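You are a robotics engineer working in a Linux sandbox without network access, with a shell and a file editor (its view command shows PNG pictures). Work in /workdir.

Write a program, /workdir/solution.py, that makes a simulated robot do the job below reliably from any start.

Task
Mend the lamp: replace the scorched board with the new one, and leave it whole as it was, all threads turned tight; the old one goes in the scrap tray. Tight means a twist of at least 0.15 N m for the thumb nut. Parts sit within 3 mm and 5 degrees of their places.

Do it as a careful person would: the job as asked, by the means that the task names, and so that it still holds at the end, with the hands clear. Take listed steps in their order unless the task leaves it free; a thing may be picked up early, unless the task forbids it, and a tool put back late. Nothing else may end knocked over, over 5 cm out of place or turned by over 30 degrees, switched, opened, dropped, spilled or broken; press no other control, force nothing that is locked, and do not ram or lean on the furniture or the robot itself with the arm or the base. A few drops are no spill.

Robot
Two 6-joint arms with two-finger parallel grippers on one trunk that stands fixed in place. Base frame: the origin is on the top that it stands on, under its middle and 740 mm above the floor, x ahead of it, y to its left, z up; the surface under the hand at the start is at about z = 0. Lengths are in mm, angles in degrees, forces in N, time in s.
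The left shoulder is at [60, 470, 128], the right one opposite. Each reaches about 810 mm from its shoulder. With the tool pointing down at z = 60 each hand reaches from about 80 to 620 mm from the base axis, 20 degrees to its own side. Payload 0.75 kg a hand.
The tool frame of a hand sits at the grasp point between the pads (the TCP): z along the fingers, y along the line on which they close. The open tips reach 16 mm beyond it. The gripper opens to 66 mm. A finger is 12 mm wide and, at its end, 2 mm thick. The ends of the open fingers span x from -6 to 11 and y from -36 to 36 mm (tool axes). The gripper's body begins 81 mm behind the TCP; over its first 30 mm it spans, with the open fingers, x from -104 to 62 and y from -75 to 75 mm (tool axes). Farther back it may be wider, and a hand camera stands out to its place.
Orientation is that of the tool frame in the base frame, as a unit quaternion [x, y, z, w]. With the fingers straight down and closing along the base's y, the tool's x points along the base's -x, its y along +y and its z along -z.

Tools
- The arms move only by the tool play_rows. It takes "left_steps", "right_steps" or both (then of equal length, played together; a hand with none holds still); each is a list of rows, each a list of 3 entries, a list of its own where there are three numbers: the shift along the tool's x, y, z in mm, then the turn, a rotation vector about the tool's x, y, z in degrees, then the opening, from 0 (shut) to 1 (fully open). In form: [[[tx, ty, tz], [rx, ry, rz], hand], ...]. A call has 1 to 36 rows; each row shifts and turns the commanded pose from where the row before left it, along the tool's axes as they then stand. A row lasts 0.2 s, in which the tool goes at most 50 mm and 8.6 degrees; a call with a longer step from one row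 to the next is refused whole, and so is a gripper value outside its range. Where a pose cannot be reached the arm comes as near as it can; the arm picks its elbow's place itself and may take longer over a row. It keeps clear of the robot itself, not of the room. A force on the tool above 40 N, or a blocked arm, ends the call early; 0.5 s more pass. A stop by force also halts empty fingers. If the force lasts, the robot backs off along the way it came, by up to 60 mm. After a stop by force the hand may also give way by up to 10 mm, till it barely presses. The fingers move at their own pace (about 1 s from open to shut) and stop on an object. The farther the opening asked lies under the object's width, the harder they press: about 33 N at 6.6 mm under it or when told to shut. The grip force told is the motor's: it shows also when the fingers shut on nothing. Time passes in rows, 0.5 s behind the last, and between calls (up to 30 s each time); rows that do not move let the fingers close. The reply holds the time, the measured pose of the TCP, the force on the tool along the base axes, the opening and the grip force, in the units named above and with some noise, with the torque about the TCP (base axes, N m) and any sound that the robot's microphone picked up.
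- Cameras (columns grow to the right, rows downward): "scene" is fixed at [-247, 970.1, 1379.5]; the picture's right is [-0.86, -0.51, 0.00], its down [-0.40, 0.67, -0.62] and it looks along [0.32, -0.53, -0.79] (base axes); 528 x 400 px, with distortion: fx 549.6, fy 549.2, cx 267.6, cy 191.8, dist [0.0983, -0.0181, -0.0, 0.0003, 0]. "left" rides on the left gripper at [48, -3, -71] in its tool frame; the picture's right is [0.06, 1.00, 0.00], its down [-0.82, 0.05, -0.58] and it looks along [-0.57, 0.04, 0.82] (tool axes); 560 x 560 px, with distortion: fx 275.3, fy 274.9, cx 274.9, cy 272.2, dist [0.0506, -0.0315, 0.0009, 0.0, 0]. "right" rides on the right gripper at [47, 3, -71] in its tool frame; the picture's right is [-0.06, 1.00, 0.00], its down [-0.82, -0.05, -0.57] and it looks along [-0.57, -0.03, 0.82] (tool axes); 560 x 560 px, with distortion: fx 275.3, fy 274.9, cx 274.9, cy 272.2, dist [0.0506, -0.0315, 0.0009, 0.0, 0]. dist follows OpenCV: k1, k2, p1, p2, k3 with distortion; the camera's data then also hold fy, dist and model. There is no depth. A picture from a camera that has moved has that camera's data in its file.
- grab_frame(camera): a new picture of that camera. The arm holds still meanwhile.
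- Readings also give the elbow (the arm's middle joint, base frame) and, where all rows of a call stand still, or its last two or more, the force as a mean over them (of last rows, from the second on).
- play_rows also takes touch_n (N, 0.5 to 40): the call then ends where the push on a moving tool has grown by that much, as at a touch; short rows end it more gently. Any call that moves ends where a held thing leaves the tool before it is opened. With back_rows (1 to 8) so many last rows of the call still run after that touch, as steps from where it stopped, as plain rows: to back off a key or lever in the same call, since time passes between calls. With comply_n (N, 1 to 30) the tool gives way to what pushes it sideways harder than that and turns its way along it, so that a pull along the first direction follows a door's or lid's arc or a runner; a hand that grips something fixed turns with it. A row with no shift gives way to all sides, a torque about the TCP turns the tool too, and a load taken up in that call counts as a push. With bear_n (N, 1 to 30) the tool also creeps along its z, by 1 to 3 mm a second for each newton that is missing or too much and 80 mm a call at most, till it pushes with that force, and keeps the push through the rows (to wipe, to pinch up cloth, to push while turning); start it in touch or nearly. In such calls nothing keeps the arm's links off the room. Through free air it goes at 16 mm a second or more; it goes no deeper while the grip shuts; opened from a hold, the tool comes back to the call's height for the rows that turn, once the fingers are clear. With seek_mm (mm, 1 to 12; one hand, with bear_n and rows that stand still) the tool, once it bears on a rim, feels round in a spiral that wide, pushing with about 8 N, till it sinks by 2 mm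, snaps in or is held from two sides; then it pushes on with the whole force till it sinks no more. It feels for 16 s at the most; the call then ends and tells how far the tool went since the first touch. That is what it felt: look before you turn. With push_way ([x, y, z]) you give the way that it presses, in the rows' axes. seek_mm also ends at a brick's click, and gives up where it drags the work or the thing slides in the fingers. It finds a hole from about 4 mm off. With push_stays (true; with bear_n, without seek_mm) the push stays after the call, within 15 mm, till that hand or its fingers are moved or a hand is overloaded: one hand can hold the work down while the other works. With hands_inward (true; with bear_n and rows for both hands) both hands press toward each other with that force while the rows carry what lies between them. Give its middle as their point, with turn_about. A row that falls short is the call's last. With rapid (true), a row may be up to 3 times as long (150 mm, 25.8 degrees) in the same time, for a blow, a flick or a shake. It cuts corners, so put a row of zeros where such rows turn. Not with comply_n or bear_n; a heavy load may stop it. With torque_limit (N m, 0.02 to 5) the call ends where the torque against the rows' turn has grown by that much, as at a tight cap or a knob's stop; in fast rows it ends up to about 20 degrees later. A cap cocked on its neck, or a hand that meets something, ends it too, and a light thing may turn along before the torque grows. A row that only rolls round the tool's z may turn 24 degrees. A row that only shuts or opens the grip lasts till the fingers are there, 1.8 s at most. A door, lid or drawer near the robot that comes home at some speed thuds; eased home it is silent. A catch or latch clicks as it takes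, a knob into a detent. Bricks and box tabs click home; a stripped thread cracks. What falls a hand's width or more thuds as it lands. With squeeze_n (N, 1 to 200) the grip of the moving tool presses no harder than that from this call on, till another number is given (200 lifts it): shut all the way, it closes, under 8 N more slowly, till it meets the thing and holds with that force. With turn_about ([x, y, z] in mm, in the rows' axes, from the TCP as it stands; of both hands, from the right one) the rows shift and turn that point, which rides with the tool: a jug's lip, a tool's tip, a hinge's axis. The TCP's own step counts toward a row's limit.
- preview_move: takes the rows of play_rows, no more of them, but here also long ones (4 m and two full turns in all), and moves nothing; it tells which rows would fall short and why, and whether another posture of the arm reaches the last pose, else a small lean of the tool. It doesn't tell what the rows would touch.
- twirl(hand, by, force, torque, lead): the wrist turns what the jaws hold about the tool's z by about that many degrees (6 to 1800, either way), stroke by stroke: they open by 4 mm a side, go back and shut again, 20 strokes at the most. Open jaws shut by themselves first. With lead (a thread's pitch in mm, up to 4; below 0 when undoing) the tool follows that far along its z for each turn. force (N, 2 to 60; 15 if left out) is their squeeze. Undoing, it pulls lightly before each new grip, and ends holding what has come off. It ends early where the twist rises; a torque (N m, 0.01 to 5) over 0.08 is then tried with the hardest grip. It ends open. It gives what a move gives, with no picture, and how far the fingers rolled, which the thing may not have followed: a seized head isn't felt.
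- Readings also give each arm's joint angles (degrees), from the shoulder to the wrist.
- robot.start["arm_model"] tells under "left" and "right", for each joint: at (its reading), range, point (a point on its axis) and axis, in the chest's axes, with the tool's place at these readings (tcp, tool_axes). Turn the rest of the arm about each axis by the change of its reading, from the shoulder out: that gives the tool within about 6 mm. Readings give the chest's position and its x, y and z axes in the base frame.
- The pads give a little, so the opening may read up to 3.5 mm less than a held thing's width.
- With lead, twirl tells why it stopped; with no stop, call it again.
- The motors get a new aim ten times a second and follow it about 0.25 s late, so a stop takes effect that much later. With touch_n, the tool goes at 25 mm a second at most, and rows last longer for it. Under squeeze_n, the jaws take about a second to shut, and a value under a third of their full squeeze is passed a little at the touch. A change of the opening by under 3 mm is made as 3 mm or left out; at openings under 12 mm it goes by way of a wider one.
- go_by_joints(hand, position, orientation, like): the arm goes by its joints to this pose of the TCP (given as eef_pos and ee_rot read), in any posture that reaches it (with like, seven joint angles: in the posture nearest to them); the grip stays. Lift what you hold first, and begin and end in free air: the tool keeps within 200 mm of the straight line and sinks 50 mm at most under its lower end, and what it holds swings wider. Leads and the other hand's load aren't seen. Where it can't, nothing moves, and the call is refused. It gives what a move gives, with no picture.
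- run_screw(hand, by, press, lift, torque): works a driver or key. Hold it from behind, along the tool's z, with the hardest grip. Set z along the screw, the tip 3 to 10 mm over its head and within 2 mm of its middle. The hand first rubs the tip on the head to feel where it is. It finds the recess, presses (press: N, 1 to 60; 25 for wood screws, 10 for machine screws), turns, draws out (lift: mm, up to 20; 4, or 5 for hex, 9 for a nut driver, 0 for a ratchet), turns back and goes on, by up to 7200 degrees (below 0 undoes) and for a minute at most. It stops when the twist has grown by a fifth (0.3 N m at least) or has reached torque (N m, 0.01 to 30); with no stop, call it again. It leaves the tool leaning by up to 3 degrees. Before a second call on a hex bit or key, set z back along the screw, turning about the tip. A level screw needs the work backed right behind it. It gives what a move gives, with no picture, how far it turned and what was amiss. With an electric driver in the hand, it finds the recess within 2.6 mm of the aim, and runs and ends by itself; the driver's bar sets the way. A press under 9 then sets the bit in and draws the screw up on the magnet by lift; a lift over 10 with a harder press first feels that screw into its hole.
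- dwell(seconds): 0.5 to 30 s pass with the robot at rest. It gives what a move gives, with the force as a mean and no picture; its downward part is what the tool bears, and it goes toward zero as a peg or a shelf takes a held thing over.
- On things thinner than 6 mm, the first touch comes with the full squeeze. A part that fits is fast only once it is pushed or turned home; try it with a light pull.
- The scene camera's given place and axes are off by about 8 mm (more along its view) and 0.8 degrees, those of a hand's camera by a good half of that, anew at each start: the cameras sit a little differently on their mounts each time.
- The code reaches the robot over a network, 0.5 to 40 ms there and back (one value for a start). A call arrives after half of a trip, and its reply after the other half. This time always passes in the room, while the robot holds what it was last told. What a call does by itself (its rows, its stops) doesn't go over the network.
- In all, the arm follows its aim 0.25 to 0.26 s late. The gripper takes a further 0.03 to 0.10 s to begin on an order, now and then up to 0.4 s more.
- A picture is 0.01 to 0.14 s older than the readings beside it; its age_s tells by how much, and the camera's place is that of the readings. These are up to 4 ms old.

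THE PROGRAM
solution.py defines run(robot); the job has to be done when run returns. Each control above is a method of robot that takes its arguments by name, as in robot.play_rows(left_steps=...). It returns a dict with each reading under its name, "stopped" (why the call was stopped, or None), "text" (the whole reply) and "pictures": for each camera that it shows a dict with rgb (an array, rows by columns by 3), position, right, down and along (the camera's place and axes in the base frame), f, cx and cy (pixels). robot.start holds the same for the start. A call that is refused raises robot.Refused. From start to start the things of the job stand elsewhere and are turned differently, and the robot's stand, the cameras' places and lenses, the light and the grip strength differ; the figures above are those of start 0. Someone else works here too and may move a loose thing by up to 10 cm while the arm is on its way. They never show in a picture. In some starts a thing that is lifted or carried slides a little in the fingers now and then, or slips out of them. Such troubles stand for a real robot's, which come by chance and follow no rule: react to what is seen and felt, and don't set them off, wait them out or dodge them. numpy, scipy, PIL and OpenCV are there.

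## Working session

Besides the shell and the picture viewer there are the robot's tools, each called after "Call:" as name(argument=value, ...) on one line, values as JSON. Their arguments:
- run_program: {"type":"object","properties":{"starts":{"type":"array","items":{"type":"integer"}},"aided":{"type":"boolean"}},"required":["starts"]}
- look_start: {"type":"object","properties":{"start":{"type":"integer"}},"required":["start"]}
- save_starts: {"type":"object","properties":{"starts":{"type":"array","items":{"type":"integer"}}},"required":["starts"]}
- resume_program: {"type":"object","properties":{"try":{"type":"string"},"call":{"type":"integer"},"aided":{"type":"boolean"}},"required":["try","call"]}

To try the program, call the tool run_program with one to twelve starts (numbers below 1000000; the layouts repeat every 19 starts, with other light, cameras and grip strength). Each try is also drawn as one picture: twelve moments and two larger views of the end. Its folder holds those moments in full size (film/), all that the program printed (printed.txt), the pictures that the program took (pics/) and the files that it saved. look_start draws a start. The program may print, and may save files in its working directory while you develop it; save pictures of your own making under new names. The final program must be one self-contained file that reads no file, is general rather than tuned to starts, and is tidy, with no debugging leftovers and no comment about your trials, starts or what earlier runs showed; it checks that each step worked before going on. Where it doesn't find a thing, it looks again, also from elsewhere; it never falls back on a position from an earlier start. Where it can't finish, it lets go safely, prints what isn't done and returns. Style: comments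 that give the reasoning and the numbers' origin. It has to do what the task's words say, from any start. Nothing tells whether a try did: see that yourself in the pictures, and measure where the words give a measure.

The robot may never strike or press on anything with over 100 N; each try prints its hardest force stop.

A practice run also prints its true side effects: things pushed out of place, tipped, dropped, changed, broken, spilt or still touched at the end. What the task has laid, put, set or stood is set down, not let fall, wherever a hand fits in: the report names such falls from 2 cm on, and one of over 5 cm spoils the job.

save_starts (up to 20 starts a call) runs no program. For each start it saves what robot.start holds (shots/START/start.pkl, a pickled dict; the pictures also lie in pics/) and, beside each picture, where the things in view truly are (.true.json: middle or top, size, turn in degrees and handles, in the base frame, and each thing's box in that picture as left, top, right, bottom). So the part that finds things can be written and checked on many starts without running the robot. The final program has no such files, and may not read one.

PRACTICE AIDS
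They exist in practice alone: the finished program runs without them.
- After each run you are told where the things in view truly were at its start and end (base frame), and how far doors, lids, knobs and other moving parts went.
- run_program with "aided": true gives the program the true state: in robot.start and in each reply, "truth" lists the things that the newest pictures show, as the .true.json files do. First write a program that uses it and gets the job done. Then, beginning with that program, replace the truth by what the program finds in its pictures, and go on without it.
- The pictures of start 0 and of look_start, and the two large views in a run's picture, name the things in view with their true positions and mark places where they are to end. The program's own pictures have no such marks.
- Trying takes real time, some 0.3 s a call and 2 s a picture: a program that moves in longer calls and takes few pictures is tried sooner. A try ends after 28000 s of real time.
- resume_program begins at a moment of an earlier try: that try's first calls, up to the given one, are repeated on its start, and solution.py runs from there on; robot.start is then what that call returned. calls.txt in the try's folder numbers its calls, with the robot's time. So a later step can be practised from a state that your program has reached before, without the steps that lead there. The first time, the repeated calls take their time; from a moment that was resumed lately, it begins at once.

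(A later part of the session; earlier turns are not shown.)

```bash
cd /workdir && cat src/c_parts.py
```

```text
# ---------------------------------------------------------------- the parts
# Each part's frame lies in the middle of its underside, x along its length. The sizes (mm) were
# measured in hand camera pictures. A box is its centre and its half sizes.

STUD_X, STUD_TOP, PIN_X, PIN_TOP, CASE_TOP = 103.0, 65.0, 56.0, 42.0, 32.0
CASE_BOX = ((0, 0, 16), (125, 40, 16))
BOARD_BOX = ((0, 0, 6), (70, 15, 6))
BOARD_MIDDLE, BOARD_ENDS = [((0, 0, 6), (50, 15, 6))], [((x, 0, 6), (10, 15, 6)) for x in (-60, 60)]
REFLECTOR_BARS = ([((0, y, 9), (115, 3.5, 9)) for y in (-22.5, 22.5)]
                  + [((x, 0, 9), (20.5, 26, 9)) for x in (-94.5, 94.5)])
FLANGE_BOX = ((0, 0, 2.5), (115, 26, 2.5))
DOME_BOX = ((0, 0, 9), (68, 25, 6))
NUT_BOX = ((0, 0, 8), (11, 11, 8))
TRAY_BOX = ((0, 0, 14), (100, 60, 14))
TRAY_FLOOR = 4.0


def oblong(half_x, half_y, z, sense, pitch=3.0):
    """The four edges of a level oblong."""
    return np.vstack([line((side * half_x, -half_y, z), (side * half_x, half_y, z), (side, 0, 0), sense, pitch / 2)
                      for side in (-1, 1)]
                     + [line((-half_x, side * half_y, z), (half_x, side * half_y, z), (0, side, 0), sense, pitch)
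                        for side in (-1, 1)])


def placed(edges, pose):
    rotation = pose[:3, :3].T
    return np.hstack([apply(pose, edges[:, :3]), edges[:, 3:6] @ rotation, edges[:, 6:9] @ rotation, edges[:, 9:]])


def unhidden(edges, eye, covers, margin=1.5, beyond=False):
    return edges[~covered(eye, edges[:, :3], covers, margin, beyond)]


def nut_edges(eye):
    return np.vstack([ring((0, 0, 16), 10.9, ANY, 32), ring((0, 0, 16), 3.27, ANY, 12)])


def board_edges(eye):
    """The coloured middle, the pale ends, their holes and the eight outer LEDs, which no board has burnt."""
    ends, led = oblong(70, 14.8, 12, ANY), oblong(2.5, 2.5, 13.3, (0.6, 0.4, 0), 4.0)
    return np.vstack([oblong(50, 14.8, 12, ANY), ends[abs(ends[:, 0]) > 52]]
                     + [ring((x, 0, 12), 3.25, DARK, 10) for x in (-PIN_X, PIN_X)]
                     + [placed(led, shift(x, y)) for x in (-42, -28, 28, 42) for y in (-7, 7)])


def reflector_edges(eye):
    """The white top face; its sides and the window's walls are always darker."""
    return np.vstack([oblong(115, 26, 18, BRIGHT, 5.0), oblong(74, 19, 18, DARK, 5.0)])


def lens_edges(eye):
    """Flange and dome against their surroundings, and the upright strokes of ON AIR, which tell its ends apart."""
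    flange = unhidden(outline(FLANGE_BOX, eye, RED), eye, [(np.eye(4), [DOME_BOX])], 0.0, True)
    dome = outline(DOME_BOX, eye, RED, 2.0)
    dome = unhidden(dome[dome[:, 2] > 8], eye, [(np.eye(4), [FLANGE_BOX])], 0.3, True)
    strokes = [line((x, -10, 15), (x, 10, 15), (side, 0, 0), PALE, 2.0)
               for x, side in ((-29.0, -1), (-9.9, 1), (25.7, -1), (30.4, 1), (34.7, -1))]
    return np.vstack([flange, dome, ring((-43.75, 0, 15), 11.5, PALE)] + strokes)


def case_edges(eye):
    edges = outline(CASE_BOX, eye, DARK, 3.0, 5.0)
    return np.vstack([edges[edges[:, 2] > 10], oblong(80, 20, CASE_TOP, BRIGHT, 5.0)])


def tray_edges(eye):
    """The rim where it stands against the table, without its round corners."""
    rim = oblong(100, 60, 28, YELLOW, 6.0)
    return rim[((abs(rim[:, 0]) < 86) | (abs(rim[:, 1]) < 46)) & (((eye - rim[:, :3]) * rim[:, 6:9]).sum(1) < 10)]


class Part:
    """A loose thing: its shape, and what it rests on or is held by (None: the table).

    It is searched for by a colour and the boxes that have it; period is the turn after which it is the same."""

    def __init__(self, name, boxes, edges, period, colour=is_other, patch=None):
        self.name, self.boxes, self.edges, self.period, self.colour = name, boxes, edges, period, colour
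        self.size = np.max([np.abs(centre) + half for centre, half in boxes], 0) * [2, 2, 1]
        self.patch = patch or boxes
        self.on, self.local = None, None

    @property
    def pose(self):
        return self.local if self.on is None else self.on.pose @ self.local

    def put(self, pose, on=None):
        self.on, self.local = on, pose if on is None else inv(on.pose) @ pose


# A fingertip's corners in the tool's frame, and how its two visible long edges run back from
# them, per mm of z: fitted to hand camera pictures at several openings.
TIP_Z, TIP_NEAR, TIP_FAR, TIP_THICK = 16.0, 8.3, -1.55, 2.0
OUTER_RUN, INNER_RUN = np.array([0.199, 0.437, -1]), np.array([-0.366, 0.102, -1])


def finger_lines(width):
    """For the +y finger: near corner, far corner, and points far up its outer and inner edges."""
    near, far = np.array([TIP_NEAR, width / 2 - 0.13, TIP_Z]), np.array([TIP_FAR, width / 2 - 0.13, TIP_Z])
    back = near + [0, TIP_THICK, 0]
    return near, far, back + np.outer(np.linspace(0, 45, 16), OUTER_RUN), far + np.outer(np.linspace(0, 75, 26), INNER_RUN)


def finger_edges(width):
    near, far, outer, inner = finger_lines(width)
    one = np.vstack([line(near - [1, 0, 0], far + [1, 0, 0], (0, -1, 0.3), DARK, 0.8),
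                     line(outer[1], outer[10], (1, 0, 0), DARK, 1.5),
                     line(inner[1], inner[15], (0, -1, 0), DARK, 2.0)])
    return np.vstack([one, one * np.r_[[1, -1, 1] * 3, 1, 1, 1]])


def finger_mask(picture, mount, width):
    """The part of a hand camera's picture that the fingers may hide, with 4 pixels to spare."""
    mask = np.zeros(picture.rgb.shape[:2], np.uint8)
    near, _, outer, inner = finger_lines(width)
    for side in (-1, 1):
        tip, out, inside = (picture.pixel(apply(inv(mount), p * [1, side, 1])) for p in (near, outer, inner))
        wing = picture.centre[0] + side * picture.size[0]
        corners = [[wing, out[-1, 1]], [wing, 2 * picture.size[1]], [inside[-1, 0], 2 * picture.size[1]]]
        cv2.fillPoly(mask, [np.round(np.vstack([tip, out, corners, inside[::-1]])).astype(np.int32)], 1)
    return cv2.dilate(mask, np.ones((9, 9), np.uint8))
```

```bash
cd /workdir && cat src/d_arm.py
```

```text
# ---------------------------------------------------------------- the arms

OPEN = 66.0
TRAVEL_Z = 112.0  # of the TCP: a carried part then passes some 20 mm over the nuts on the lamp
# With the fingers down at TRAVEL_Z the arm is stretched at 577 mm from its shoulder. It sets the tool
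# finely up to 550 mm, and from 200 mm on a long part in the hand swings clear of the arm's own foot.
# Nearer than 180 mm it will not hold the open fingers upright.
NEAREST, NEAR, FAR, FARTHEST = 180.0, 200.0, 550.0, 565.0
REAL_JOINTS = [0, 1, 3, 4, 5, 6]  # the third of the seven angles is always 0
JOINT_SETS = [np.array(chosen) for chosen in itertools.product((False, True), repeat=6)][1:]


class Arm:
    """One arm. Poses given to it are true poses; it keeps track of how they differ from its readings."""

    def __init__(self, robot, side):
        self.robot, self.side = robot, side
        model = robot.start["arm_model"][side]
        chest = np.array([0, 0, robot.start["chest position"][2]])
        self.zero = np.array(model["at"])[REAL_JOINTS]
        self.pivots = np.array(model["point"])[REAL_JOINTS] + chest
        self.axes = unit(np.array(model["axis"])[REAL_JOINTS])
        self.range = np.array(model["range"])[REAL_JOINTS]
        self.tool = frame(Rotation.from_matrix(np.array(model["tool_axes"]).T).as_matrix(), model["tcp"] + chest)
        self.shoulder = self.pivots[1]
        self.offsets = np.zeros(6)  # true joint angles less those read
        self.trim = np.zeros(6)  # what the commands have lately lacked
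        self.read(robot.start)
        self.command = self.joints.copy()  # what the motors were last told
        self.aim = self.joints.copy()  # where that was meant to bring the joints
        self.opening = 1.0
        self.mount = inv(self.forward(self.joints)) @ Picture(robot.start["pictures"][side]).pose
        self.mount_firmness, self.balance = None, np.ones(3)
        self.calibrated = False

    def forward(self, joints, with_slopes=False):
        pose, pivots, axes = np.eye(4), [], []
        for pivot, axis, angle in zip(self.pivots, self.axes, np.radians(joints - self.zero)):
            pivots.append(apply(pose, pivot))
            axes.append(pose[:3, :3] @ axis)
            rotation = turn(axis * angle)
            pose = pose @ frame(rotation, pivot - rotation @ pivot)
        pose = pose @ self.tool
        if not with_slopes:
            return pose
        return pose, np.vstack([np.cross(axes, pose[:3, 3] - pivots).T, np.transpose(axes)]) * np.pi / 180

    def inverse(self, pose, joints):
        """Joint angles for a pose, starting from joints; a degree counts like 3.5 mm, as at the wrist."""
        weights = np.array([1, 1, 1, 200, 200, 200.0])
        for _ in range(60):
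            now, slopes = self.forward(joints, True)
            slopes = slopes * weights[:, None]
            step = np.linalg.solve(slopes.T @ slopes + 0.003 * np.eye(6), slopes.T @ (weights * gap(pose, now)))
            joints = joints + step * min(1.0, 15 / max(abs(step).max(), 1e-9))
            if abs(step).max() < 3e-3:
                break
        return joints

    def read(self, reply):
        """Take in a reply. Joints, place and turn are each rounded; weighed by that, together they tell more."""
        self.reply = reply
        told = frame(Rotation.from_quat(reply[self.side + "_ee_rot"]).as_matrix(), reply[self.side + "_eef_pos"])
        joints = np.array(reply[self.side + "_joint angles"], float)[REAL_JOINTS]
        pose, slopes = self.forward(joints, True)
        weights = 1 / np.r_[[0.1] * 3, [np.radians(0.05)] * 3]
        slopes = slopes * weights[:, None]
        self.joints = joints + np.linalg.solve(slopes.T @ slopes + np.eye(6) / 0.035 ** 2,
                                               slopes.T @ (weights * gap(told, pose)))
        self.width = reply[self.side + "_grip_width"]

    @property
    def pose(self):
        return self.forward(self.joints + self.offsets)

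    @property
    def aimed(self):
        return self.forward(self.aim + self.offsets)

    def out(self, pose):
        """How far pose lies from the shoulder, seen from above."""
        return float(np.hypot(*(pose[:2, 3] - self.shoulder[:2])))

    def post(self, out, bearing, z, pitch=0.0):
        """A pose at a bearing from straight ahead toward the robot's middle, the camera looking outward."""
        inward = -np.sign(self.shoulder[1])
        return flat(*self.shoulder[:2], inward * bearing) @ shift(out, 0, z) @ DOWN @ spin("y", -pitch)

    def facing(self, place, z, lean):
        """A frame at height z over place, its x pointing away from the shoulder, its z leaning toward it."""
        out = place[:2, 3] - self.shoulder[:2]
        return flat(*place[:2, 3], np.degrees(np.arctan2(out[1], out[0])), z) @ spin("y", -lean)

    def solve(self, pose):
        """The readings at which the tool is truly at pose, with the elbow up and the wrist unflipped."""
        out = pose[:2, 3] - self.shoulder[:2]
        waist = np.degrees(np.arctan2(out[1], out[0])) * self.axes[0, 2]
        seed = np.array([waist, 5.0, 90.0, 0.0, 85.0, 0.0])
        seed[5] = np.degrees(rotvec(self.forward(seed)[:3, :3].T @ pose[:3, :3]) @ (self.tool[:3, :3].T @ self.axes[5]))
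        joints = self.inverse(pose, seed) - self.offsets
        joints[5] = wrap(joints[5])
        return joints

    def handiest(self, poses):
        """Which of these poses of the tool needs the least roll of the wrist."""
        return int(np.argmin([abs(self.solve(raised(pose, 70))[5]) for pose in poses]))

    def order(self, joints, ways=0.0):
        """The command that holds the joints at these angles or, with ways of +-1, just moves them there.

        Shoulder and elbow sag, and each joint only follows once the command leads it by its friction.
        Both were measured by stepping the joints up and down at reaches of 280 to 530 mm."""
        out = self.out(self.forward(joints))
        sag = np.array([0, (out - 95) / 335, 0.45, 0, 0, 0])
        friction = np.array([0.13, out / 590, 0.43, 0.1, 0.2, 0.14])
        return joints - sag + self.trim + ways * friction

    def anchor(self):
        """Rows build on the commanded pose, which no reading tells; naming a pose outright makes it known."""
        self.trim, self.aim = np.zeros(6), self.joints.copy()
        command = self.order(self.joints)
        pose = self.forward(command)
        try:
            self.read(self.robot.go_by_joints(hand=self.side, position=pose[:3, 3].tolist(),
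                                              orientation=Rotation.from_matrix(pose[:3, :3]).as_quat().tolist(),
                                              like=np.insert(command, 2, 0).tolist()))
            self.command = command
        except self.robot.Refused:
            pass  # the command as reckoned so far has to do

    def play(self, commands, **options):
        """Send commands for the joints, one to a row. False if a limit among the options ended the call."""
        rows, waiting = [], list(commands)
        while waiting:
            step = untwist(inv(self.forward(self.command)) @ self.forward(waiting[0]))
            slide, swing = step[:3], np.degrees(step[3:])
            only_rolls = np.array_equal(waiting[0][:5], self.command[:5])
            if np.linalg.norm(slide) > 48 or np.linalg.norm(swing) > (23.5 if only_rolls else 8.4):
                waiting.insert(0, (self.command + waiting[0]) / 2)
                continue
            rows.append([slide.tolist(), swing.tolist(), float(self.opening)])
            self.command = waiting.pop(0)
        for first in range(0, len(rows), 36):
            self.read(self.robot.play_rows(**{self.side + "_steps": rows[first:first + 36]}, **options))
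            if self.reply["stopped"]:
                self.command, self.aim = self.joints.copy(), self.joints.copy()
                if not options:
                    raise Mishap(self.reply["stopped"])
                return False
        return True

    def follow(self, path, rest=0, **options):
        """Lead the joints along a list of angles, then rest for some rows."""
        ways = np.clip(np.diff([self.aim] + list(path), axis=0) / 0.02, -1, 1)
        commands = [self.order(joints, way) for joints, way in zip(path, ways)]
        self.aim = path[-1].copy()
        return self.play(commands + commands[-1:] * rest, **options)

    def move(self, pose, stride=30.0, rest=0, **options):
        """Go to pose in a straight line, easing in and out, at up to stride mm (a quarter of that in degrees) a row."""
        start, end = self.aim, self.solve(pose)
        ends = [self.forward(joints) for joints in (start, end)]
        length = max(np.linalg.norm(gap(*ends)[:3]), 4.0 * abs(end - start).max(), 4.0 * np.degrees(np.linalg.norm(gap(*ends)[3:])))
        count = int(np.ceil(length / stride)) + 1
        speed = np.minimum(1.0, np.minimum(np.arange(count) + 1.0, count - np.arange(count)) / 2)
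        nearest = min(NEAR, self.out(ends[0]), self.out(ends[1]))
        path = []
        for share in np.cumsum(speed) / speed.sum():
            joints = start + share * (end - start)
            place = ends[0][:3, 3] + share * (ends[1][:3, 3] - ends[0][:3, 3])
            out = place[:2] - self.shoulder[:2]
            place[:2] += unit(out) * max(0.0, nearest - np.linalg.norm(out))  # round the arm's own foot
            path.append(self.inverse(frame(self.forward(joints)[:3, :3], place), joints))
        return self.follow(path, rest, **options)

    def drag(self, pose):
        """Go to pose against a heavy thing's friction. That bends the arm back by some 40 mm, so it is led on."""
        self.move(pose, 8, 2)
        goal = self.aim
        for _ in range(2):
            print("drag", gap(pose, self.pose) * D, self.reply[self.side + "_ft_force"])  #DBG
            self.follow(np.linspace(self.aim, self.aim + goal - self.joints, 6)[1:], 2)
        print("drag", gap(pose, self.pose) * D, self.reply[self.side + "_ft_force"])  #DBG
        self.aim = self.joints.copy()
        self.follow([self.aim], 1)

    def roll(self, to, rest=0, step=23.0, **options):
        """Turn the last joint alone to a reading."""
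        path = np.tile(self.aim, (max(1, int(np.ceil(abs(to - self.aim[5]) / step))), 1))
        path[:, 5] = np.linspace(self.aim[5], to, len(path) + 1)[1:]
        commands = np.tile(self.order(self.aim), (len(path), 1))
        commands[:, 5] = path[:, 5]
        self.aim = path[-1]
        return self.play(list(commands) + [commands[-1]] * rest, **options)

    def rise(self):
        if self.aimed[2, 3] < TRAVEL_Z - 3:
            self.move(raised(self.aimed, TRAVEL_Z), 12)

    def travel(self, pose):
        """Go straight up, across above everything on the table, and straight down to pose."""
        self.rise()
        self.move(raised(pose, TRAVEL_Z), rest=1)
        self.anchor()
        if pose[2, 3] < TRAVEL_Z:
            self.move(pose, 12, 1)

    def withdraw(self):
        self.rise()
        self.move(self.post(220, 0, 220), rest=1)

    def grip(self, width, rest=1, **options):
        self.opening = float(np.clip(width / OPEN, 0, 1))
        return self.follow([self.aim], rest, **options)

    def settle(self, pose, within=0.5, height=1.5, lever=100.0, tries=10):
        """Bring the tool to pose by the readings: within so many mm across and in height.

        A turn about the vertical counts by how it moves a point at lever. A joint that is moved lands
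        with a scatter of 0.08 degrees, so each try moves only those joints that promise the least miss."""
        weights = np.array([1, 1, within / height, 60, 60, lever])
        for attempt in range(tries + 1):
            now, slopes = self.forward(self.joints + self.offsets, True)
            miss, slopes = weights * gap(pose, now), slopes * weights[:, None]
            if np.linalg.norm(miss) < within or attempt == tries:
                break
            plans = []
            for chosen in JOINT_SETS:
                step = np.zeros(6)
                step[chosen] = np.linalg.lstsq(slopes[:, chosen], miss, rcond=None)[0]
                plans.append((np.sum((miss - slopes @ step) ** 2) + np.sum((0.08 * slopes[:, chosen]) ** 2), step))
            step = min(plans, key=lambda plan: plan[0])[1]
            shares = np.linspace(0, 1, 2 + int(np.linalg.norm(miss / weights) / 3))[1:]
            self.aim = self.joints + step
            commands = [self.order(self.joints + share * step, np.sign(step)) for share in shares]
            self.play(commands + commands[-1:])
            self.trim += 0.5 * np.clip(self.aim - self.joints, -0.4, 0.4)
        self.aim = self.joints.copy()

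    def look(self):
        picture = Picture(self.robot.grab_frame(camera=self.side)["pictures"][self.side])
        picture.joints, picture.width, picture.hand = self.joints.copy(), self.width, self.pose
        picture.pose, picture.balance = picture.hand @ self.mount, self.balance
        picture.hidden = finger_mask(picture, self.mount, self.width)
        return picture

    def find_mount(self):
        """Find where the camera sits on the hand, from the dark fingers at two openings against the table.

        So near the arm's own foot the table fills most of the view, which also gives the camera's colour cast."""
        for bearing in (25, 0, 50):
            self.move(self.post(240, bearing, 250, -25))
            pictures = []
            for width in (24.0, OPEN):
                self.grip(width, 2)
                pictures.append(self.look())
                pictures[-1].hidden[:] = 0
            sights = [(p, self.mount, lambda eye, w=p.width: finger_edges(w)) for p in pictures]
            fits = [fit_pose(sights, np.eye(4), (15, 15, 15, 0.5, 0.5, 0.5), (24, 16, 10, 6, 3, 2, 2),
                             shift(*(self.mount[:3, 2] * depth))) for depth in (-12, 0, 12)]
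            best = max(fits, key=lambda fit: fit.count)
            if best.share > GOOD:
                self.mount, self.mount_firmness = inv(best.pose) @ self.mount, best.firmness
                self.balance = TABLE_RGB / np.median(pictures[1].smooth[:pictures[1].size[1] // 2], (0, 1))
                return
        raise Mishap("the %s camera does not show the fingers" % self.side)

    def calibrate(self, views):
        """Find the joints' offsets and refine the camera's mount, from pictures of one thing that lies level.

        views: (picture, the thing's fit in it). Returns the thing's pose, or None if the views disagree."""
        fingers = np.linalg.cholesky(self.mount_firmness + np.diag((np.r_[0.1, 0.1, 0.1, 2, 2, 2] / TO_RADIANS) ** 2)).T
        seen = [(picture.joints, inv(picture.pose) @ fit.pose, np.linalg.cholesky(fit.firmness + 1e-6 * np.eye(6)).T)
                for picture, fit in views]
        guess = levelled(views[-1][1].pose, 0)

        def misses(x):
            # The offsets expected, in degrees: the readings are off mostly in the three light wrist joints.
            rows = [x[:6] / [1.0, 0.5, 0.7, 3, 2, 3], fingers @ (x[6:12] * TO_RADIANS)]
            for joints, in_camera, firm in seen:
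                camera = self.forward(joints + x[:6]) @ twist(x[6:12] * TO_RADIANS) @ self.mount
                rows.append(0.7 * firm @ untwist(inv(camera @ in_camera) @ guess @ flat(*x[12:])))
            return np.concatenate(rows)

        result = least_squares(misses, np.r_[self.offsets, np.zeros(9)], loss="soft_l1", f_scale=2.0)
        print("cal", self.side, len(views), result.x.round(2), round(result.cost, 1))  #DBG
        if result.cost > 15 * len(views):
            return None
        self.offsets, self.mount = result.x[:6], twist(result.x[6:12] * TO_RADIANS) @ self.mount
        self.calibrated = True
        return guess @ flat(*result.x[12:])
```

```bash
cd /workdir && cat src/e_table.py
```

```text
# ---------------------------------------------------------------- the table

class Table:
    """A map of the table before the left arm: where it is bare, and where something tall may stand."""

    STEP, MIDDLE, HALF = 5.0, shift(350, 200), (450, 650)

    def __init__(self, pictures, parts):
        self.bare = False
        for picture in pictures:
            rgb, known, self.points = from_above(picture, self.MIDDLE, self.HALF, self.STEP)
            sight = self.points - picture.pose[:3, 3]
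            steep = np.linalg.norm(sight[..., :2], axis=-1) < 1.7 * abs(sight[..., 2])
            self.bare = self.bare | (known & steep & is_table(*np.moveaxis(rgb, -1, 0)))
        # Table lies under the parts too, and in the strips that they hide.
        for part in parts:
            self.bare |= self.under(part.pose, part.size, 30)
        # What is not bare and wider than the tray with its shadow (or has not been seen) counts as tall.
        # So do the robot's trunk and the feet of its arms.
        tall = cv2.morphologyEx((~self.bare).astype(np.uint8), cv2.MORPH_OPEN, np.ones((35, 35), np.uint8)) > 0
        for y, radius in ((0, 70), (470, 80), (-470, 80)):
            tall |= np.linalg.norm(self.points[..., :2] - (60 * (y != 0), y), axis=-1) < radius
        self.bare &= ~tall
        self.headroom = self.distance(~tall)

    def under(self, pose, size, margin=0.0):
        return (abs(apply(inv(pose), self.points)[..., :2]) < np.array(size[:2]) / 2 + margin).all(-1)

    def distance(self, free):
        return cv2.distanceTransform(np.pad(free, 1).astype(np.uint8), cv2.DIST_L2, 5)[1:-1, 1:-1] * self.STEP

    def room(self, parts):
        """How far each point lies from anything but bare table, with these parts on it."""
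        free = self.bare.copy()
        for part in parts:
            free &= ~self.under(part.pose, part.size, 2)
        return self.distance(free)

    def at(self, field, points):
        cell = np.round((points[..., :2] - self.points[0, 0, :2]) / self.STEP).astype(int)
        return field[np.clip(cell[..., 1], 0, field.shape[0] - 1), np.clip(cell[..., 0], 0, field.shape[1] - 1)]

    def place_for(self, part, others, arms, near, reach=FAR - 40):
        """A bare place for the part that these arms reach: roomy, close to near, and little turned."""
        room, points = self.room(others), self.points[::2, ::2].reshape(-1, 3)
        for arm in arms:
            out = np.linalg.norm(points[:, :2] - arm.shoulder[:2], axis=1)
            points = points[(out > NEAR + 30) & (out < reach)]
        # The hand is 130 mm in radius, but only from 100 mm up, and a stand-up card leans away from its foot.
        way = part.pose[:3, 3] + np.linspace(0, 1, 20)[:, None, None] * (points - part.pose[:3, 3])
        headroom = self.at(self.headroom, way)
        points = points[(headroom[-1] > 85) & (headroom.min(0) > np.minimum(100, headroom[[0, -1]].min(0) - 10))]
        best = (-np.inf, None)
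        for angle in range(-90, 90, 15) if len(points) else ():
            turned = flat(0, 0, yaw_of(part.pose) + angle)
            spine = np.outer(np.linspace(-0.5, 0.5, 13) * (part.size[0] - part.size[1] / 2), turned[:3, 0])
            margin = self.at(room, points[:, None] + spine).min(1) - part.size[1] / 2
            merit = np.minimum(margin, 42) - 0.08 * np.linalg.norm(points[:, :2] - near[:2, 3], axis=1) - 0.05 * abs(angle)
            merit[margin < 24] = -np.inf  # the open fingers stand 20 mm out at the height of the lamp
            if merit.max() > best[0]:
                best = (merit.max(), shift(*points[np.argmax(merit)]) @ turned)
        if best[1] is None:
            raise Mishap("no bare place for the " + part.name)
        return best[1]

    def slides(self, part, others, suits, angles):
        """Places that suit, nearest first, to which the part can slide while keeping 10 mm from everything."""
        start, room = part.pose, self.room(others)
        rim = oblong(*part.size[:2] / 2, 0, ANY, 15.0)[:, :3]
        least = np.minimum(10, self.at(room, apply(start, rim)).min() - 1)
        moves = itertools.product(range(-200, 201, 10), range(-200, 201, 10), angles)
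        for x, y, angle in sorted(moves, key=lambda move: np.hypot(*move[:2]) + 1.5 * abs(move[2])):
            if suits(shift(x, y) @ start @ spin("z", angle)):
                way = [shift(share * x, share * y) @ start @ spin("z", share * angle) for share in np.linspace(0.1, 1, 10)]
                if all(self.at(room, apply(pose, rim)).min() > least for pose in way):
                    yield way[-1]
```

```bash
cd /workdir && cat src/f_job.py
```

```text
# ---------------------------------------------------------------- the job

GRIP_Z = 18.0  # of the TCP over a part's underside: the fingertips then end 2 mm above what it lies on
NUT_HOME, NUT_LOOSE = 55.0, 61.0  # a nut's underside when tight, and on the stud's unthreaded end
CLEAR_OF_NUT = 38.0  # an opening with 8 mm to spare on either side, for the lamp creeps by up to 4 mm
STROKE = 160.0  # the wrist rolls 175 degrees either way; on the left arm a rising angle undoes a nut

# How far a part may lie off its expected pose: mm along and degrees about its own axes.
LEVEL, ON_THREAD, ASKEW = (4, 4, 1.5, 0.15, 0.15, 3), (4, 4, 3, 0.1, 0.1, 0.1), (10, 10, 10, 4, 4, 4)
FALLEN = (10, 10, 15, 10, 8, 5)
IN_FINGERS = (4, 1, 3, 1, 5, 1)  # the pads leave it free to slide and to turn between them
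WIDE = (16, 10, 6, 3, 2, 2)

# Hand poses (see Arm.post) from which the camera covers the arm's part of the table, over all that stands there.
SURVEY = ((370, 45, 340, 20), (370, 70, 340, 20), (200, 85, 320, 0),
          (200, 40, 320, 0), (200, -10, 320, 0), (370, 5, 340, 20))


class Job:
    def __init__(self, robot):
        self.left, self.right = Arm(robot, "left"), Arm(robot, "right")
        self.case = Part("lamp case", [CASE_BOX], case_edges, 360)
        self.old = Part("scorched board", [BOARD_BOX], board_edges, 180, is_white, BOARD_ENDS)
        self.new = Part("new board", [BOARD_BOX], board_edges, 180, is_green, BOARD_MIDDLE)
        self.reflector = Part("reflector", REFLECTOR_BARS, reflector_edges, 180, is_white)
        self.lens = Part("lens", [FLANGE_BOX, DOME_BOX], lens_edges, 360, is_red)
        self.nuts = [Part(name, [NUT_BOX], nut_edges, 15) for name in ("first nut", "second nut")]
        self.tray = Part("scrap tray", [TRAY_BOX], tray_edges, 180, is_yellow)
        self.parts = [self.case, self.old, self.new, self.reflector, self.lens, self.tray] + self.nuts
        self.seats = {self.old: shift(z=CASE_TOP), self.reflector: shift(z=CASE_TOP), self.lens: shift(z=50),
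                      self.nuts[0]: shift(-STUD_X, 0, NUT_HOME), self.nuts[1]: shift(STUD_X, 0, NUT_HOME)}
        for part, seat in self.seats.items():
            part.on, part.local = self.case, seat
        self.seats[self.new] = self.seats[self.old]
        self.table = None
        self.slides = []  # by which arm, where along it and from where the lamp was slid

    # ------------------------------------------------------------ seeing

    def known(self):
        return [part for part in self.parts if part.local is not None and (part.on is not self.case or self.case.local is not None)]

    def lying(self, but=None):
        return [part for part in self.known() if part.on is None and part is not but]

    def load(self, arm):
        return next((part for part in self.parts if part.on is arm), None)

    def fit(self, picture, part, guess, sigma, reaches=(10, 6, 3, 2, 2), alone=False, start=None):
        """Fit a part with (unless alone) all that sits on it, leaving out the edges that other parts hide."""
        poses = {other: inv(guess) @ other.pose for other in self.known()}
        poses.update({other: other.local for other in self.parts if other.on is part})
        poses[part] = np.eye(4)

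        def edges(eye):
            rows = []
            for one, at in poses.items():
                if one is part or (one.on is part and not alone):
                    covers = [(inv(at) @ pose, other.boxes) for other, pose in poses.items()
                              if other is not one and (guess @ pose)[2, 3] > (guess @ at)[2, 3] - 1]
                    own_eye = apply(inv(at), eye)
                    rows.append(placed(unhidden(one.edges(own_eye), own_eye, covers), at))
            return np.vstack(rows)

        return fit_pose([(picture, picture.pose, edges)], guess, sigma, reaches, start)

    def hunt(self, picture, part, guess, sigma, reaches=(10, 6, 3, 2, 2), jolts=()):
        """Edges may catch on their neighbours: a doubtful fit starts again a little off, till none is better."""
        best = self.fit(picture, part, guess, sigma, reaches)
        loose = np.diag(sigma * TO_RADIANS)[np.array(sigma) >= 3]
        jolts = list(jolts) + [twist(side * row) for row in loose for side in (-1.3, 1.3)]
        for _ in range(4):
            if best.share > SURE:
                break
            better = max(self.fit(picture, part, guess, sigma, reaches, start=best.pose @ jolt) for jolt in jolts)
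            if better.share * better.count < 1.05 * best.share * best.count + 1:
                break
            best = better
        return best

    def see(self, picture, part):
        """Bring a resting part's pose up to date. False if the picture does not show it near there."""
        askew = tilt_of(part.pose) > 0.5
        threaded = part in self.nuts and part.on is self.case
        fit = self.hunt(picture, part, part.pose, ASKEW if askew else ON_THREAD if threaded else LEVEL)
        if fit.share < GOOD:
            return False
        if part is self.case:  # what sits on it has 0.75 mm of play, so its own edges have the last word
            fit = self.fit(picture, part, fit.pose, (0.5, 0.5, 0.1, 0.1, 0.1, 0.2), (2, 2), alone=True)
        part.put(fit.pose if askew else levelled(fit.pose, fit.pose[2, 3]), part.on)
        return True

    def spot(self, picture, part, around, span, sigma=LEVEL):
        """Search a picture for a part within span of around and at its height: first by colour, then by its edges."""
        mark = self.lens if part is self.case and self.lens.on is part else part
        top = around[2, 3] + mark.size[2] - 2 + (mark.local[2, 3] if mark is not part else 0)
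        others = [(other.pose, other.boxes) for other in self.known()
                  if other.on in (self.left, self.right) or (other is not part and other.edges is part.edges)]
        guess, score = find_patch(picture, mark.colour, mark.patch, shift(*around[:2, 3], top), span,
                                  range(0, min(180, part.period), 5), others)
        if score < 0.25:
            return Fit(around)
        guess = flat(*guess[:2, 3], yaw_of(around) + wrap(yaw_of(guess) - yaw_of(around), 180), around[2, 3])
        # The colour leaves a part's place uncertain lengthwise when an end is hidden.
        best = self.hunt(picture, part, guess, sigma, WIDE, [shift(along * mark.size[0]) for along in (-0.1, 0.1)])
        if mark is self.lens:  # only the lens tells its ends apart
            best = max(best, self.fit(picture, part, best.pose @ spin("z", 180), sigma, (6, 3, 2, 2)))
        return best

    def view(self, arm, place, height, angle, lean=0.0):
        """A picture of place from height, turned by angle from the arm's outward direction."""
        lean += np.interp(arm.out(place), (130, 260, 380, 630), (-25, 0, 0, 28))  # keeps the wrist within its reach
        ahead = 0.27 * height - 30  # 15 degrees ahead of the camera is clear of the fingers
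        aside = 120 if self.load(arm) else 0
        arm.rise()
        arm.move(arm.facing(place, 40, lean) @ spin("z", angle) @ shift(-ahead, aside, height - 40) @ DOWN, rest=1)
        return arm.look()

    def sweep(self, arm):
        """Pictures of the arm's part of the table, one after the other."""
        arm.rise()
        for post in SURVEY:
            arm.move(arm.post(*post), rest=1)
            yield arm.look()

    def spot_anywhere(self, pictures, part, sigma=LEVEL):
        fits = [self.spot(picture, part, shift(*picture.hand[:2, 3]), 400, sigma) for picture in pictures]
        return max([fit for fit in fits if fit.share > GOOD] or fits)

    def search(self, arm, part):
        """Find a part that is not where it was: from above its last place, from two sides, then everywhere.

        What has left the fingers may lie askew on the lamp or the tray, so it is also tried at their heights."""
        for angle in (0, 70, -70) if part.local is not None else ():
            picture, around = self.view(arm, part.pose, 270, angle), levelled(part.pose, 0)
            fit = self.spot(picture, part, around, 160)
            if fit.share < SURE and part not in (self.case, self.tray):
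                fallen = max(self.spot(picture, part, shift(z=z) @ around, 160, FALLEN) for z in (5, 30, 55))
                if fallen.share > max(GOOD, fit.share + 0.1):
                    return part.put(fallen.pose)
            if fit.share > GOOD:
                break
        else:
            fit = self.spot_anywhere(list(self.sweep(arm)), part)
        if fit.share < GOOD:
            raise Mishap("the %s is not to be seen" % part.name)
        part.put(levelled(fit.pose, 0))

    def find(self, arm, part, hover):
        """Bring the hand to hover(), a pose that depends on the part's, with the part in sight."""
        for _ in range(4):
            before = part.pose
            arm.travel(hover())
            if not self.see(arm.look(), part):
                self.search(arm, self.case if part.on is self.case else part)
            elif apart(before, part.pose) < 8:
                return
        raise Mishap("the %s is not where it should be" % part.name)

    def sight_past(self, arm, part, pose, ahead, aside, above):
        """A load hides what is under it, so the part that it goes to is sighted from beside the hand's pose there."""
        hover = min((pose @ DOWN @ shift(ahead, y, above) @ DOWN for y in (-aside, aside)), key=arm.out)
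        hover = inv(part.pose) @ hover
        self.find(arm, part, lambda: part.pose @ hover)

    def calibrate(self, arm, part):
        """Look at a part from five sides, and learn from that where the hand truly is. Returns the pictures."""
        pictures, views = [], []
        for along, height, angle, lean in ((0, 230, 0, 0), (-40, 180, 80, 0), (40, 190, -80, 0),
                                           (40, 170, 35, 8), (-40, 160, -35, -5)):
            pictures.append(self.view(arm, part.pose @ shift(along), height, angle, lean))
            fit = self.spot(pictures[-1], part, part.pose, 130, ASKEW)
            if fit.share > GOOD:
                views.append((pictures[-1], fit))
                part.put(levelled(fit.pose, 0))
        # A view that hides the lettering may take the lamp the wrong way round.
        views = [(picture, fit) for picture, fit in views if fit.pose[:3, 0] @ max(v[1] for v in views).pose[:3, 0] > 0]
        pose = arm.calibrate(views) if len(views) >= 4 else None
        if pose is None:
            raise Mishap("the views of the %s do not agree" % part.name)
        part.put(pose)
        return pictures

    def get_ready(self, arm, part):
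        """Find a part with an arm that is not yet calibrated, and calibrate the arm on it."""
        if arm.mount_firmness is None:
            arm.find_mount()
        pictures = list(self.sweep(arm))
        fit = self.spot_anywhere(pictures, part, ASKEW)
        if fit.share < GOOD:
            raise Mishap("the %s is not to be seen" % part.name)
        part.put(levelled(fit.pose, 0))
        pictures += self.calibrate(arm, part)
        for picture in pictures:
            picture.hand = arm.forward(picture.joints + arm.offsets)
            picture.pose = picture.hand @ arm.mount
        return pictures

    def survey(self):
        for arm in (self.right, self.left):
            arm.anchor()
            arm.withdraw()
        pictures = self.get_ready(self.left, self.case)
        for part in (self.new, self.tray):
            fit = self.spot_anywhere(pictures[:len(SURVEY)], part)
            if fit.share > GOOD:
                part.put(levelled(fit.pose, 0))
        if self.new.local is None:
            self.search(self.left, self.new)
        self.table = Table(pictures, [self.case, self.new])

    def hand_over(self, arm):
        """Make way for an arm; the right one learns its offsets at the tray, which stands on its side."""
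        (self.left if arm is self.right else self.right).withdraw()
        if not arm.calibrated:
            self.get_ready(arm, self.tray)

    # ------------------------------------------------------------ gripping and setting down

    def shut_on(self, arm, name, width):
        """The pads give by up to 3.5 mm."""
        arm.grip(0)
        if not width - 4 < arm.width < width + 1.5:
            arm.grip(width + 16)
            raise Mishap("the fingers missed the " + name)

    def check_load(self, arm, part):
        """See how the part sits in the fingers now, for it may have slid down by some millimetres.

        It cannot be anywhere else, so a third of its edges will do, as with a white part over a white ground."""
        picture = arm.look()
        if arm.width < part.size[1] - 5:
            raise Mishap("the %s has left the fingers" % part.name)
        fit = self.hunt(picture, part, part.pose, IN_FINGERS, (6, 3, 2, 2), [shift(z=-7.5)])
        if fit.share < 0.33:
            raise Mishap("the %s is not to be seen in the fingers" % part.name)
        part.put(fit.pose, arm)
        return picture

    def draw(self, arm, part):
        """Where no upright grip reaches a part, press the shut fingertips on its middle and draw it over the table."""
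        lean = -18 if arm.out(part.pose) < NEAR else 25
        place = next(self.table.slides(part, self.lying(part), lambda pose: NEAR + 15 < arm.out(pose) < FAR - 15, (0,)), None)
        if place is None:
            raise Mishap("the %s lies out of reach" % part.name)

        def over(pose, height):
            return arm.facing(pose, part.size[2] + height, lean) @ shift(z=TIP_Z) @ DOWN

        arm.rise()
        arm.grip(OPEN, 0)
        self.find(arm, part, lambda: over(part.pose, 70))
        arm.grip(0)
        arm.move(over(part.pose, 6), 10, 1)
        arm.settle(over(part.pose, 4), 2.0, 1.5, tries=3)
        arm.move(over(part.pose, -4), 2, 1)  # the soft joints make some 5 N of this
        arm.move(over(place, -4), 6, 1)
        print("drawn", gap(over(place, 0), arm.pose) * D, arm.reply[arm.side + "_ft_force"])  #DBG
        part.put(place)
        arm.move(over(place, 70), 10)
        arm.grip(OPEN)
        self.find(arm, part, lambda: over(part.pose, 70))

    def approach(self, arm, part):
        """Bring the open fingers round a part's middle. Returns the hand's pose in the part's frame."""
        grips = [spin("z", angle) @ shift(z=GRIP_Z) @ DOWN for angle in range(0, 360, min(part.period, 180))]
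        grip = grips[arm.handiest([part.pose @ grip for grip in grips])]
        arm.rise()
        arm.grip(part.size[1] + 18, 0)
        self.find(arm, part, lambda: part.pose @ shift(z=50) @ grip)
        arm.move(part.pose @ grip, 10, 1)
        if not self.see(arm.look(), part):
            raise Mishap("the %s is not between the fingers" % part.name)
        return grip

    def hold(self, arm, part):
        """Pick the part up, unless it is in the hand already."""
        if part.on is arm:
            return
        if part.on is None and not NEAREST < arm.out(part.pose) < FARTHEST + 5:
            self.draw(arm, part)
        grip = self.approach(arm, part)
        arm.settle(part.pose @ grip, 0.7, 1.0, part.size[0] / 2, 4)
        self.shut_on(arm, part.name, part.size[1])
        was_on, start = part.on, arm.pose
        part.put(part.pose, arm)
        if part.pose[2, 3] > CASE_TOP - 4:  # off the lamp slowly, and only if the case stays behind
            arm.move(shift(z=12) @ start, 3, 1)
            picture = arm.look()
            stayed, came = (self.fit(picture, self.case, shift(z=z) @ self.case.pose, (2, 2, 1, 1, 2, 1), (4, 2, 2), True)
                            for z in (0, arm.pose[2, 3] - start[2, 3]))
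            if came.share > GOOD and came.count > 1.5 * stayed.count:
                arm.move(start, 3, 1)
                arm.grip(part.size[1] + 18)
                part.put(part.pose, was_on)
                raise Mishap("the %s does not come off" % part.name)
        arm.move(shift(z=40) @ start, 6, 1)
        self.check_load(arm, part)

    def lower(self, arm, part, place, heights, stride, slack):
        """Lower the held part to these heights over place, and see at each that nothing holds either end up."""
        for height in heights:
            arm.move(shift(z=height) @ place @ inv(part.local), stride, 1)
            self.check_load(arm, part)
            ends = apply(part.pose, np.outer([-0.4, 0.4], [part.size[0], 0, 0]))
            print("lower", part.name, height, ends[:, 2] - place[2, 3], gap(shift(z=max(height, 0)) @ place, part.pose) * D)  #DBG
            if ends[:, 2].max() - place[2, 3] > max(height, 0) + slack:
                return False
        return True

    def let_go(self, arm, part):
        pose = part.pose
        arm.grip(part.size[1] + 16)
        part.put(pose)
        arm.move(shift(z=45) @ arm.aimed, 8, 1)

    def set_down(self, arm, part, place):
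        """Set the held part down on a level place, pressing on by 1.5 mm so that it is sure to rest."""
        places = [place @ spin("z", angle) for angle in range(0, 360, min(part.period, 180))]
        place = places[arm.handiest([place @ inv(part.local) for place in places])]
        arm.travel(shift(z=30) @ place @ inv(part.local))
        self.check_load(arm, part)
        if not self.lower(arm, part, place, (6, -1.5), 4, 4.5):
            self.table.bare &= ~self.table.under(place, part.size, 20)
            raise Mishap("something lies under the " + part.name)
        self.let_go(arm, part)
        part.put(place)
        if not self.see(arm.look(), part):
            raise Mishap("the %s does not lie where it was put" % part.name)

    def lay_aside(self, part):
        """Take a part off the lamp and lay it on the left arm's own side, where it is in nobody's way."""
        self.hold(self.left, part)
        self.set_down(self.left, part, self.table.place_for(part, self.lying(), [self.left], self.left.post(340, 20, 0)))

    def seat(self, part, seat, tips):
        """Put a part over the pins or studs that end at the height tips, down to seat in the case's frame."""
        arm, case = self.left, self.case
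        self.hold(arm, part)
        seats = [seat @ spin("z", angle) for angle in range(0, 360, part.period)]
        seat = seats[arm.handiest([case.pose @ seat @ inv(part.local) for seat in seats])]
        depth = tips - seat[2, 3]

        def over(height):
            return case.pose @ seat @ shift(z=height) @ inv(part.local)

        if part in self.nuts:
            self.sight_past(arm, case, over(0), 14, 0, 31)
        else:
            self.sight_past(arm, case, over(0), -77, 75, TRAVEL_Z - GRIP_Z - seat[2, 3])
        self.check_load(arm, part)
        arm.travel(over(depth + 4))
        self.check_load(arm, part)
        # Any move lands up to 0.8 mm off, which is all the play there is: so the aim is mended again on the tips.
        arm.settle(over(depth + 3), 0.6, 1.0, 0.45 * part.size[0])
        arm.settle(over(depth - 1.5), 0.45, 2.0, 0.45 * part.size[0], 4)
        # A nut that stands on the stud's chamfer is only 2.4 mm too high.
        heights, slack = ((-1.5,), 1.5) if part in self.nuts else ((depth - 6, -1.5), 2.6)
        if not self.lower(arm, part, case.pose @ seat, heights, 2, slack):
            raise Mishap("the %s does not go on" % part.name)
        self.let_go(arm, part)
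        part.put(case.pose @ seat, case)
        picture = arm.look()
        if not (self.see(picture, case) and self.see(picture, part) and apart(part.local, seat) < 2.5):
            part.put(part.pose)
            raise Mishap("the %s does not sit in its place" % part.name)
        part.local = seat

    # ------------------------------------------------------------ the nuts

    def regrip(self, nut, roll, ahead=0.0):
        """Open, roll the wrist back, and shut on the nut again where the camera now shows it.

        The pads' middle lies 2 mm off the wrist's axis; gripped there (ahead), the nut bears a harder twist."""
        arm = self.left
        arm.grip(CLEAR_OF_NUT)
        arm.roll(roll)
        nut.put(flat(*nut.pose[:2, 3], yaw_of(arm.pose) + 180, nut.pose[2, 3]), self.case)
        if not self.see(arm.look(), nut):
            raise Mishap("the %s is not between the fingers" % nut.name)
        arm.settle(nut.pose @ shift(ahead, 0, GRIP_Z) @ DOWN, 0.9, 1.5, 5, 3)
        self.shut_on(arm, nut.name, 22)
        print("regrip", round(nut.pose[2, 3], 1), arm.width, gap(nut.pose @ shift(0, 0, GRIP_Z) @ DOWN, arm.pose)[:3])  #DBG

    def take_off(self, nut):
        """The thread holds for 6 to 7 turns of 1 mm; eight strokes after the first jerk make 7.2."""
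        arm = self.left
        if nut.on is self.case:
            self.bring_within_reach()
            self.approach(arm, nut)
            self.regrip(nut, 0, 2.0)
            arm.roll(40, step=7)
            for stroke in range(14):
                self.regrip(nut, -STROKE)
                if stroke >= 8 and nut.pose[2, 3] > NUT_LOOSE - 2:
                    break
                arm.roll(STROKE)
            else:
                raise Mishap("the %s does not rise" % nut.name)
            arm.grip(CLEAR_OF_NUT)
        self.lay_aside(nut)

    def is_tight(self, nut):
        """Turn on in small steps and read the twist that the nut bears.

        Once home it stiffens by about 0.017 N m a degree, and the wrist's friction adds up to 0.07 N m to the
        reading. So 0.26 read is well over the 0.15 asked; so is 0.18 three times running, when the pads slip."""
        arm = self.left
        self.regrip(nut, arm.joints[5] if arm.joints[5] > -100 else 0, 2.0)
        twists = []
        for _ in range(12):
            arm.roll(arm.aim[5] - 3, rest=4)
            twists.append(arm.reply["left_wrist_torque"][2])
            print("   tw", twists[-1], "lag", round(arm.joints[5] - arm.command[5], 2), "at", round(arm.joints[5], 1), arm.width, arm.reply["left_ft_force"])  #DBG
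            if twists[-1] >= 0.26 or min(twists[-3:] + [0] * (len(twists) < 3)) >= 0.18:
                break
        print("twists", twists, arm.width)  #DBG
        return twists[-1] >= 0.18

    def put_on(self, nut):
        arm, seat = self.left, self.seats[nut]
        if nut.on is not self.case:
            self.seat(nut, raised(seat, NUT_LOOSE), STUD_TOP)
        self.approach(arm, nut)
        for stroke in range(16):
            self.regrip(nut, STROKE)
            height = nut.pose[2, 3] - NUT_HOME
            if height > 4.5:  # a light push lets the thread catch
                arm.move(shift(z=-1.5) @ arm.aimed)
            # A stop comes 0.25 s late, so the last turn, the sixth or seventh, goes slowly.
            if not arm.roll(-STROKE, step=23 if stroke < 6 and height > 1.2 else 7, torque_limit=0.15):
                arm.grip(CLEAR_OF_NUT)
                arm.anchor()
                if self.is_tight(nut):
                    break
        else:
            raise Mishap("the %s does not get tight" % nut.name)
        arm.grip(CLEAR_OF_NUT)
        arm.rise()
        if nut.pose[2, 3] > NUT_HOME + 2:
            raise Mishap("the %s binds before it is home" % nut.name)
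        nut.local = seat

    # ------------------------------------------------------------ the lamp as a whole

    def slide(self, arm, along, place):
        """Take the closed lamp by lens and reflector, along mm from its middle, and slide it over the table to place."""
        case = self.case
        self.hand_over(arm)
        grips = [shift(along, 0, 55) @ spin("z", angle) @ DOWN for angle in (0, 180)]
        grip = grips[arm.handiest([case.pose @ grip for grip in grips])]
        arm.grip(OPEN, 0)
        for attempt in range(5):  # it pivots between the narrow pads, so it may need a second grip
            self.find(arm, case, lambda: shift(z=55) @ case.pose @ grip)
            if apart(case.pose, place) < 8 + 2 * attempt and abs(wrap(yaw_of(case.pose) - yaw_of(place))) < 4 + attempt:
                return self.hand_over(self.left)
            arm.move(case.pose @ grip, 10, 1)
            self.shut_on(arm, "lamp", 52)
            try:
                arm.drag(place @ grip)
            finally:
                case.put(levelled(arm.pose @ inv(grip), 0))
                arm.grip(OPEN)
        raise Mishap("the lamp does not slide")

    def bring_within_reach(self):
        """Slide the lamp, by as little as will do, to where the left hand works well at both studs."""
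        def within_reach(pose, spare=20):
            return all(NEAR + spare < self.left.out(pose @ shift(x)) < FAR - spare for x in (-STUD_X, STUD_X))

        lamp = self.case.pose
        if within_reach(lamp, 0):
            return
        places = list(itertools.islice(self.table.slides(self.case, self.lying(self.case), within_reach, range(-30, 31, 10)), 200))
        for arm, place, along in itertools.product((self.left, self.right), places, (0, -45, 45)):
            if all(NEAR < arm.out(pose @ shift(along)) < FARTHEST for pose in (lamp, place)):
                print("slide", arm.side, along, untwist(lamp) * D, untwist(place) * D)  #DBG
                self.slides.append((arm, along, lamp))
                self.slide(arm, along, place)
                self.calibrate(self.left, self.case)
                return
        raise Mishap("the lamp cannot be brought within reach")

    def slide_back(self):
        while self.slides:
            self.slide(*self.slides[-1])
            self.slides.pop()

    def scrap(self):
        """Lay the old board in the tray: by the left hand if that reaches it, else by the right."""
        arm, old, tray = self.left, self.old, self.tray
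        if tray.local is None or old.on is self.right or arm.out(tray.pose) > FAR - 10:
            if old.on is arm or (old.on is not self.right and self.right.out(old.pose) > FARTHEST):
                self.hand_over(arm)
                self.hold(arm, old)
                self.set_down(arm, old, self.table.place_for(old, self.lying(), [arm, self.right], shift(250), FARTHEST - 10))
            arm = self.right
        if old.on is not arm:
            self.hand_over(arm)
        self.hold(arm, old)
        places = [spin("z", angle) @ shift(z=TRAY_FLOOR) for angle in (0, 180)]
        place = places[arm.handiest([tray.pose @ place @ inv(old.local) for place in places])]
        self.sight_past(arm, tray, tray.pose @ place @ inv(old.local), -70, 60, 110)
        self.set_down(arm, old, tray.pose @ place)
        if apart(old.pose, tray.pose) > 25:
            raise Mishap("the %s is not in the tray" % old.name)
        self.hand_over(self.left)

    def finish(self):
        self.left.grip(OPEN)
        if not self.see(self.view(self.left, self.case.pose, 200, 0), self.case):
            self.search(self.left, self.case)
        self.left.withdraw()

    # ------------------------------------------------------------ the order of work

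    def steps(self):
        first, second = self.nuts
        return [("find the lamp and the new board", self.survey),
                ("take off the first nut", lambda: self.take_off(first)),
                ("take off the second nut", lambda: self.take_off(second)),
                ("take off the lens", lambda: self.lay_aside(self.lens)),
                ("take off the reflector", lambda: self.lay_aside(self.reflector)),
                ("lay the scorched board in the scrap tray", self.scrap),
                ("fit the new board", lambda: self.seat(self.new, self.seats[self.new], PIN_TOP)),
                ("put back the reflector", lambda: self.seat(self.reflector, self.seats[self.reflector], STUD_TOP)),
                ("put back the lens", lambda: self.seat(self.lens, self.seats[self.lens], STUD_TOP)),
                ("turn the first nut tight", lambda: self.put_on(first)),
                ("turn the second nut tight", lambda: self.put_on(second)),
                ("slide the lamp back to its place", self.slide_back),
                ("look the lamp over", self.finish)]

    def recover(self):
        """After a mishap: note what has left the fingers, and lift the hands clear."""
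        for arm in (self.left, self.right):
            load = self.load(arm)
            with contextlib.suppress(Mishap):  # the next try begins by rising too
                arm.anchor()
                if load and arm.width < load.size[1] - 5:
                    load.put(levelled(load.pose, 0))
                if not self.load(arm):
                    arm.grip(max(arm.width + 12, CLEAR_OF_NUT))
                arm.rise()

    def give_up(self):
        """Put down what the hands hold, if need be by touch alone, and take them away."""
        for arm in (self.left, self.right):
            with contextlib.suppress(Mishap):
                if self.load(arm):
                    self.set_down(arm, self.load(arm), self.table.place_for(self.load(arm), self.lying(), [arm], arm.pose))
            with contextlib.suppress(Mishap):
                if self.load(arm):
                    arm.move(levelled(self.load(arm).pose, -2) @ inv(self.load(arm).local), 4, touch_n=15)
                    self.let_go(arm, self.load(arm))
                arm.withdraw()


def run(robot):
    job = Job(robot)
    steps = job.steps()
    mishaps = 0
    while steps and mishaps < 6:
        name, step = steps[0]
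        try:
            step()
            steps, mishaps = steps[1:], 0
        except (Mishap, robot.Refused) as mishap:
            print("Could not %s: %s." % (name, mishap))
            mishaps += 1
            job.recover()
    if steps:
        job.give_up()
        print("Not done: " + "; ".join(name for name, _ in steps) + ".")
    else:
        print("The lamp is mended.")
```

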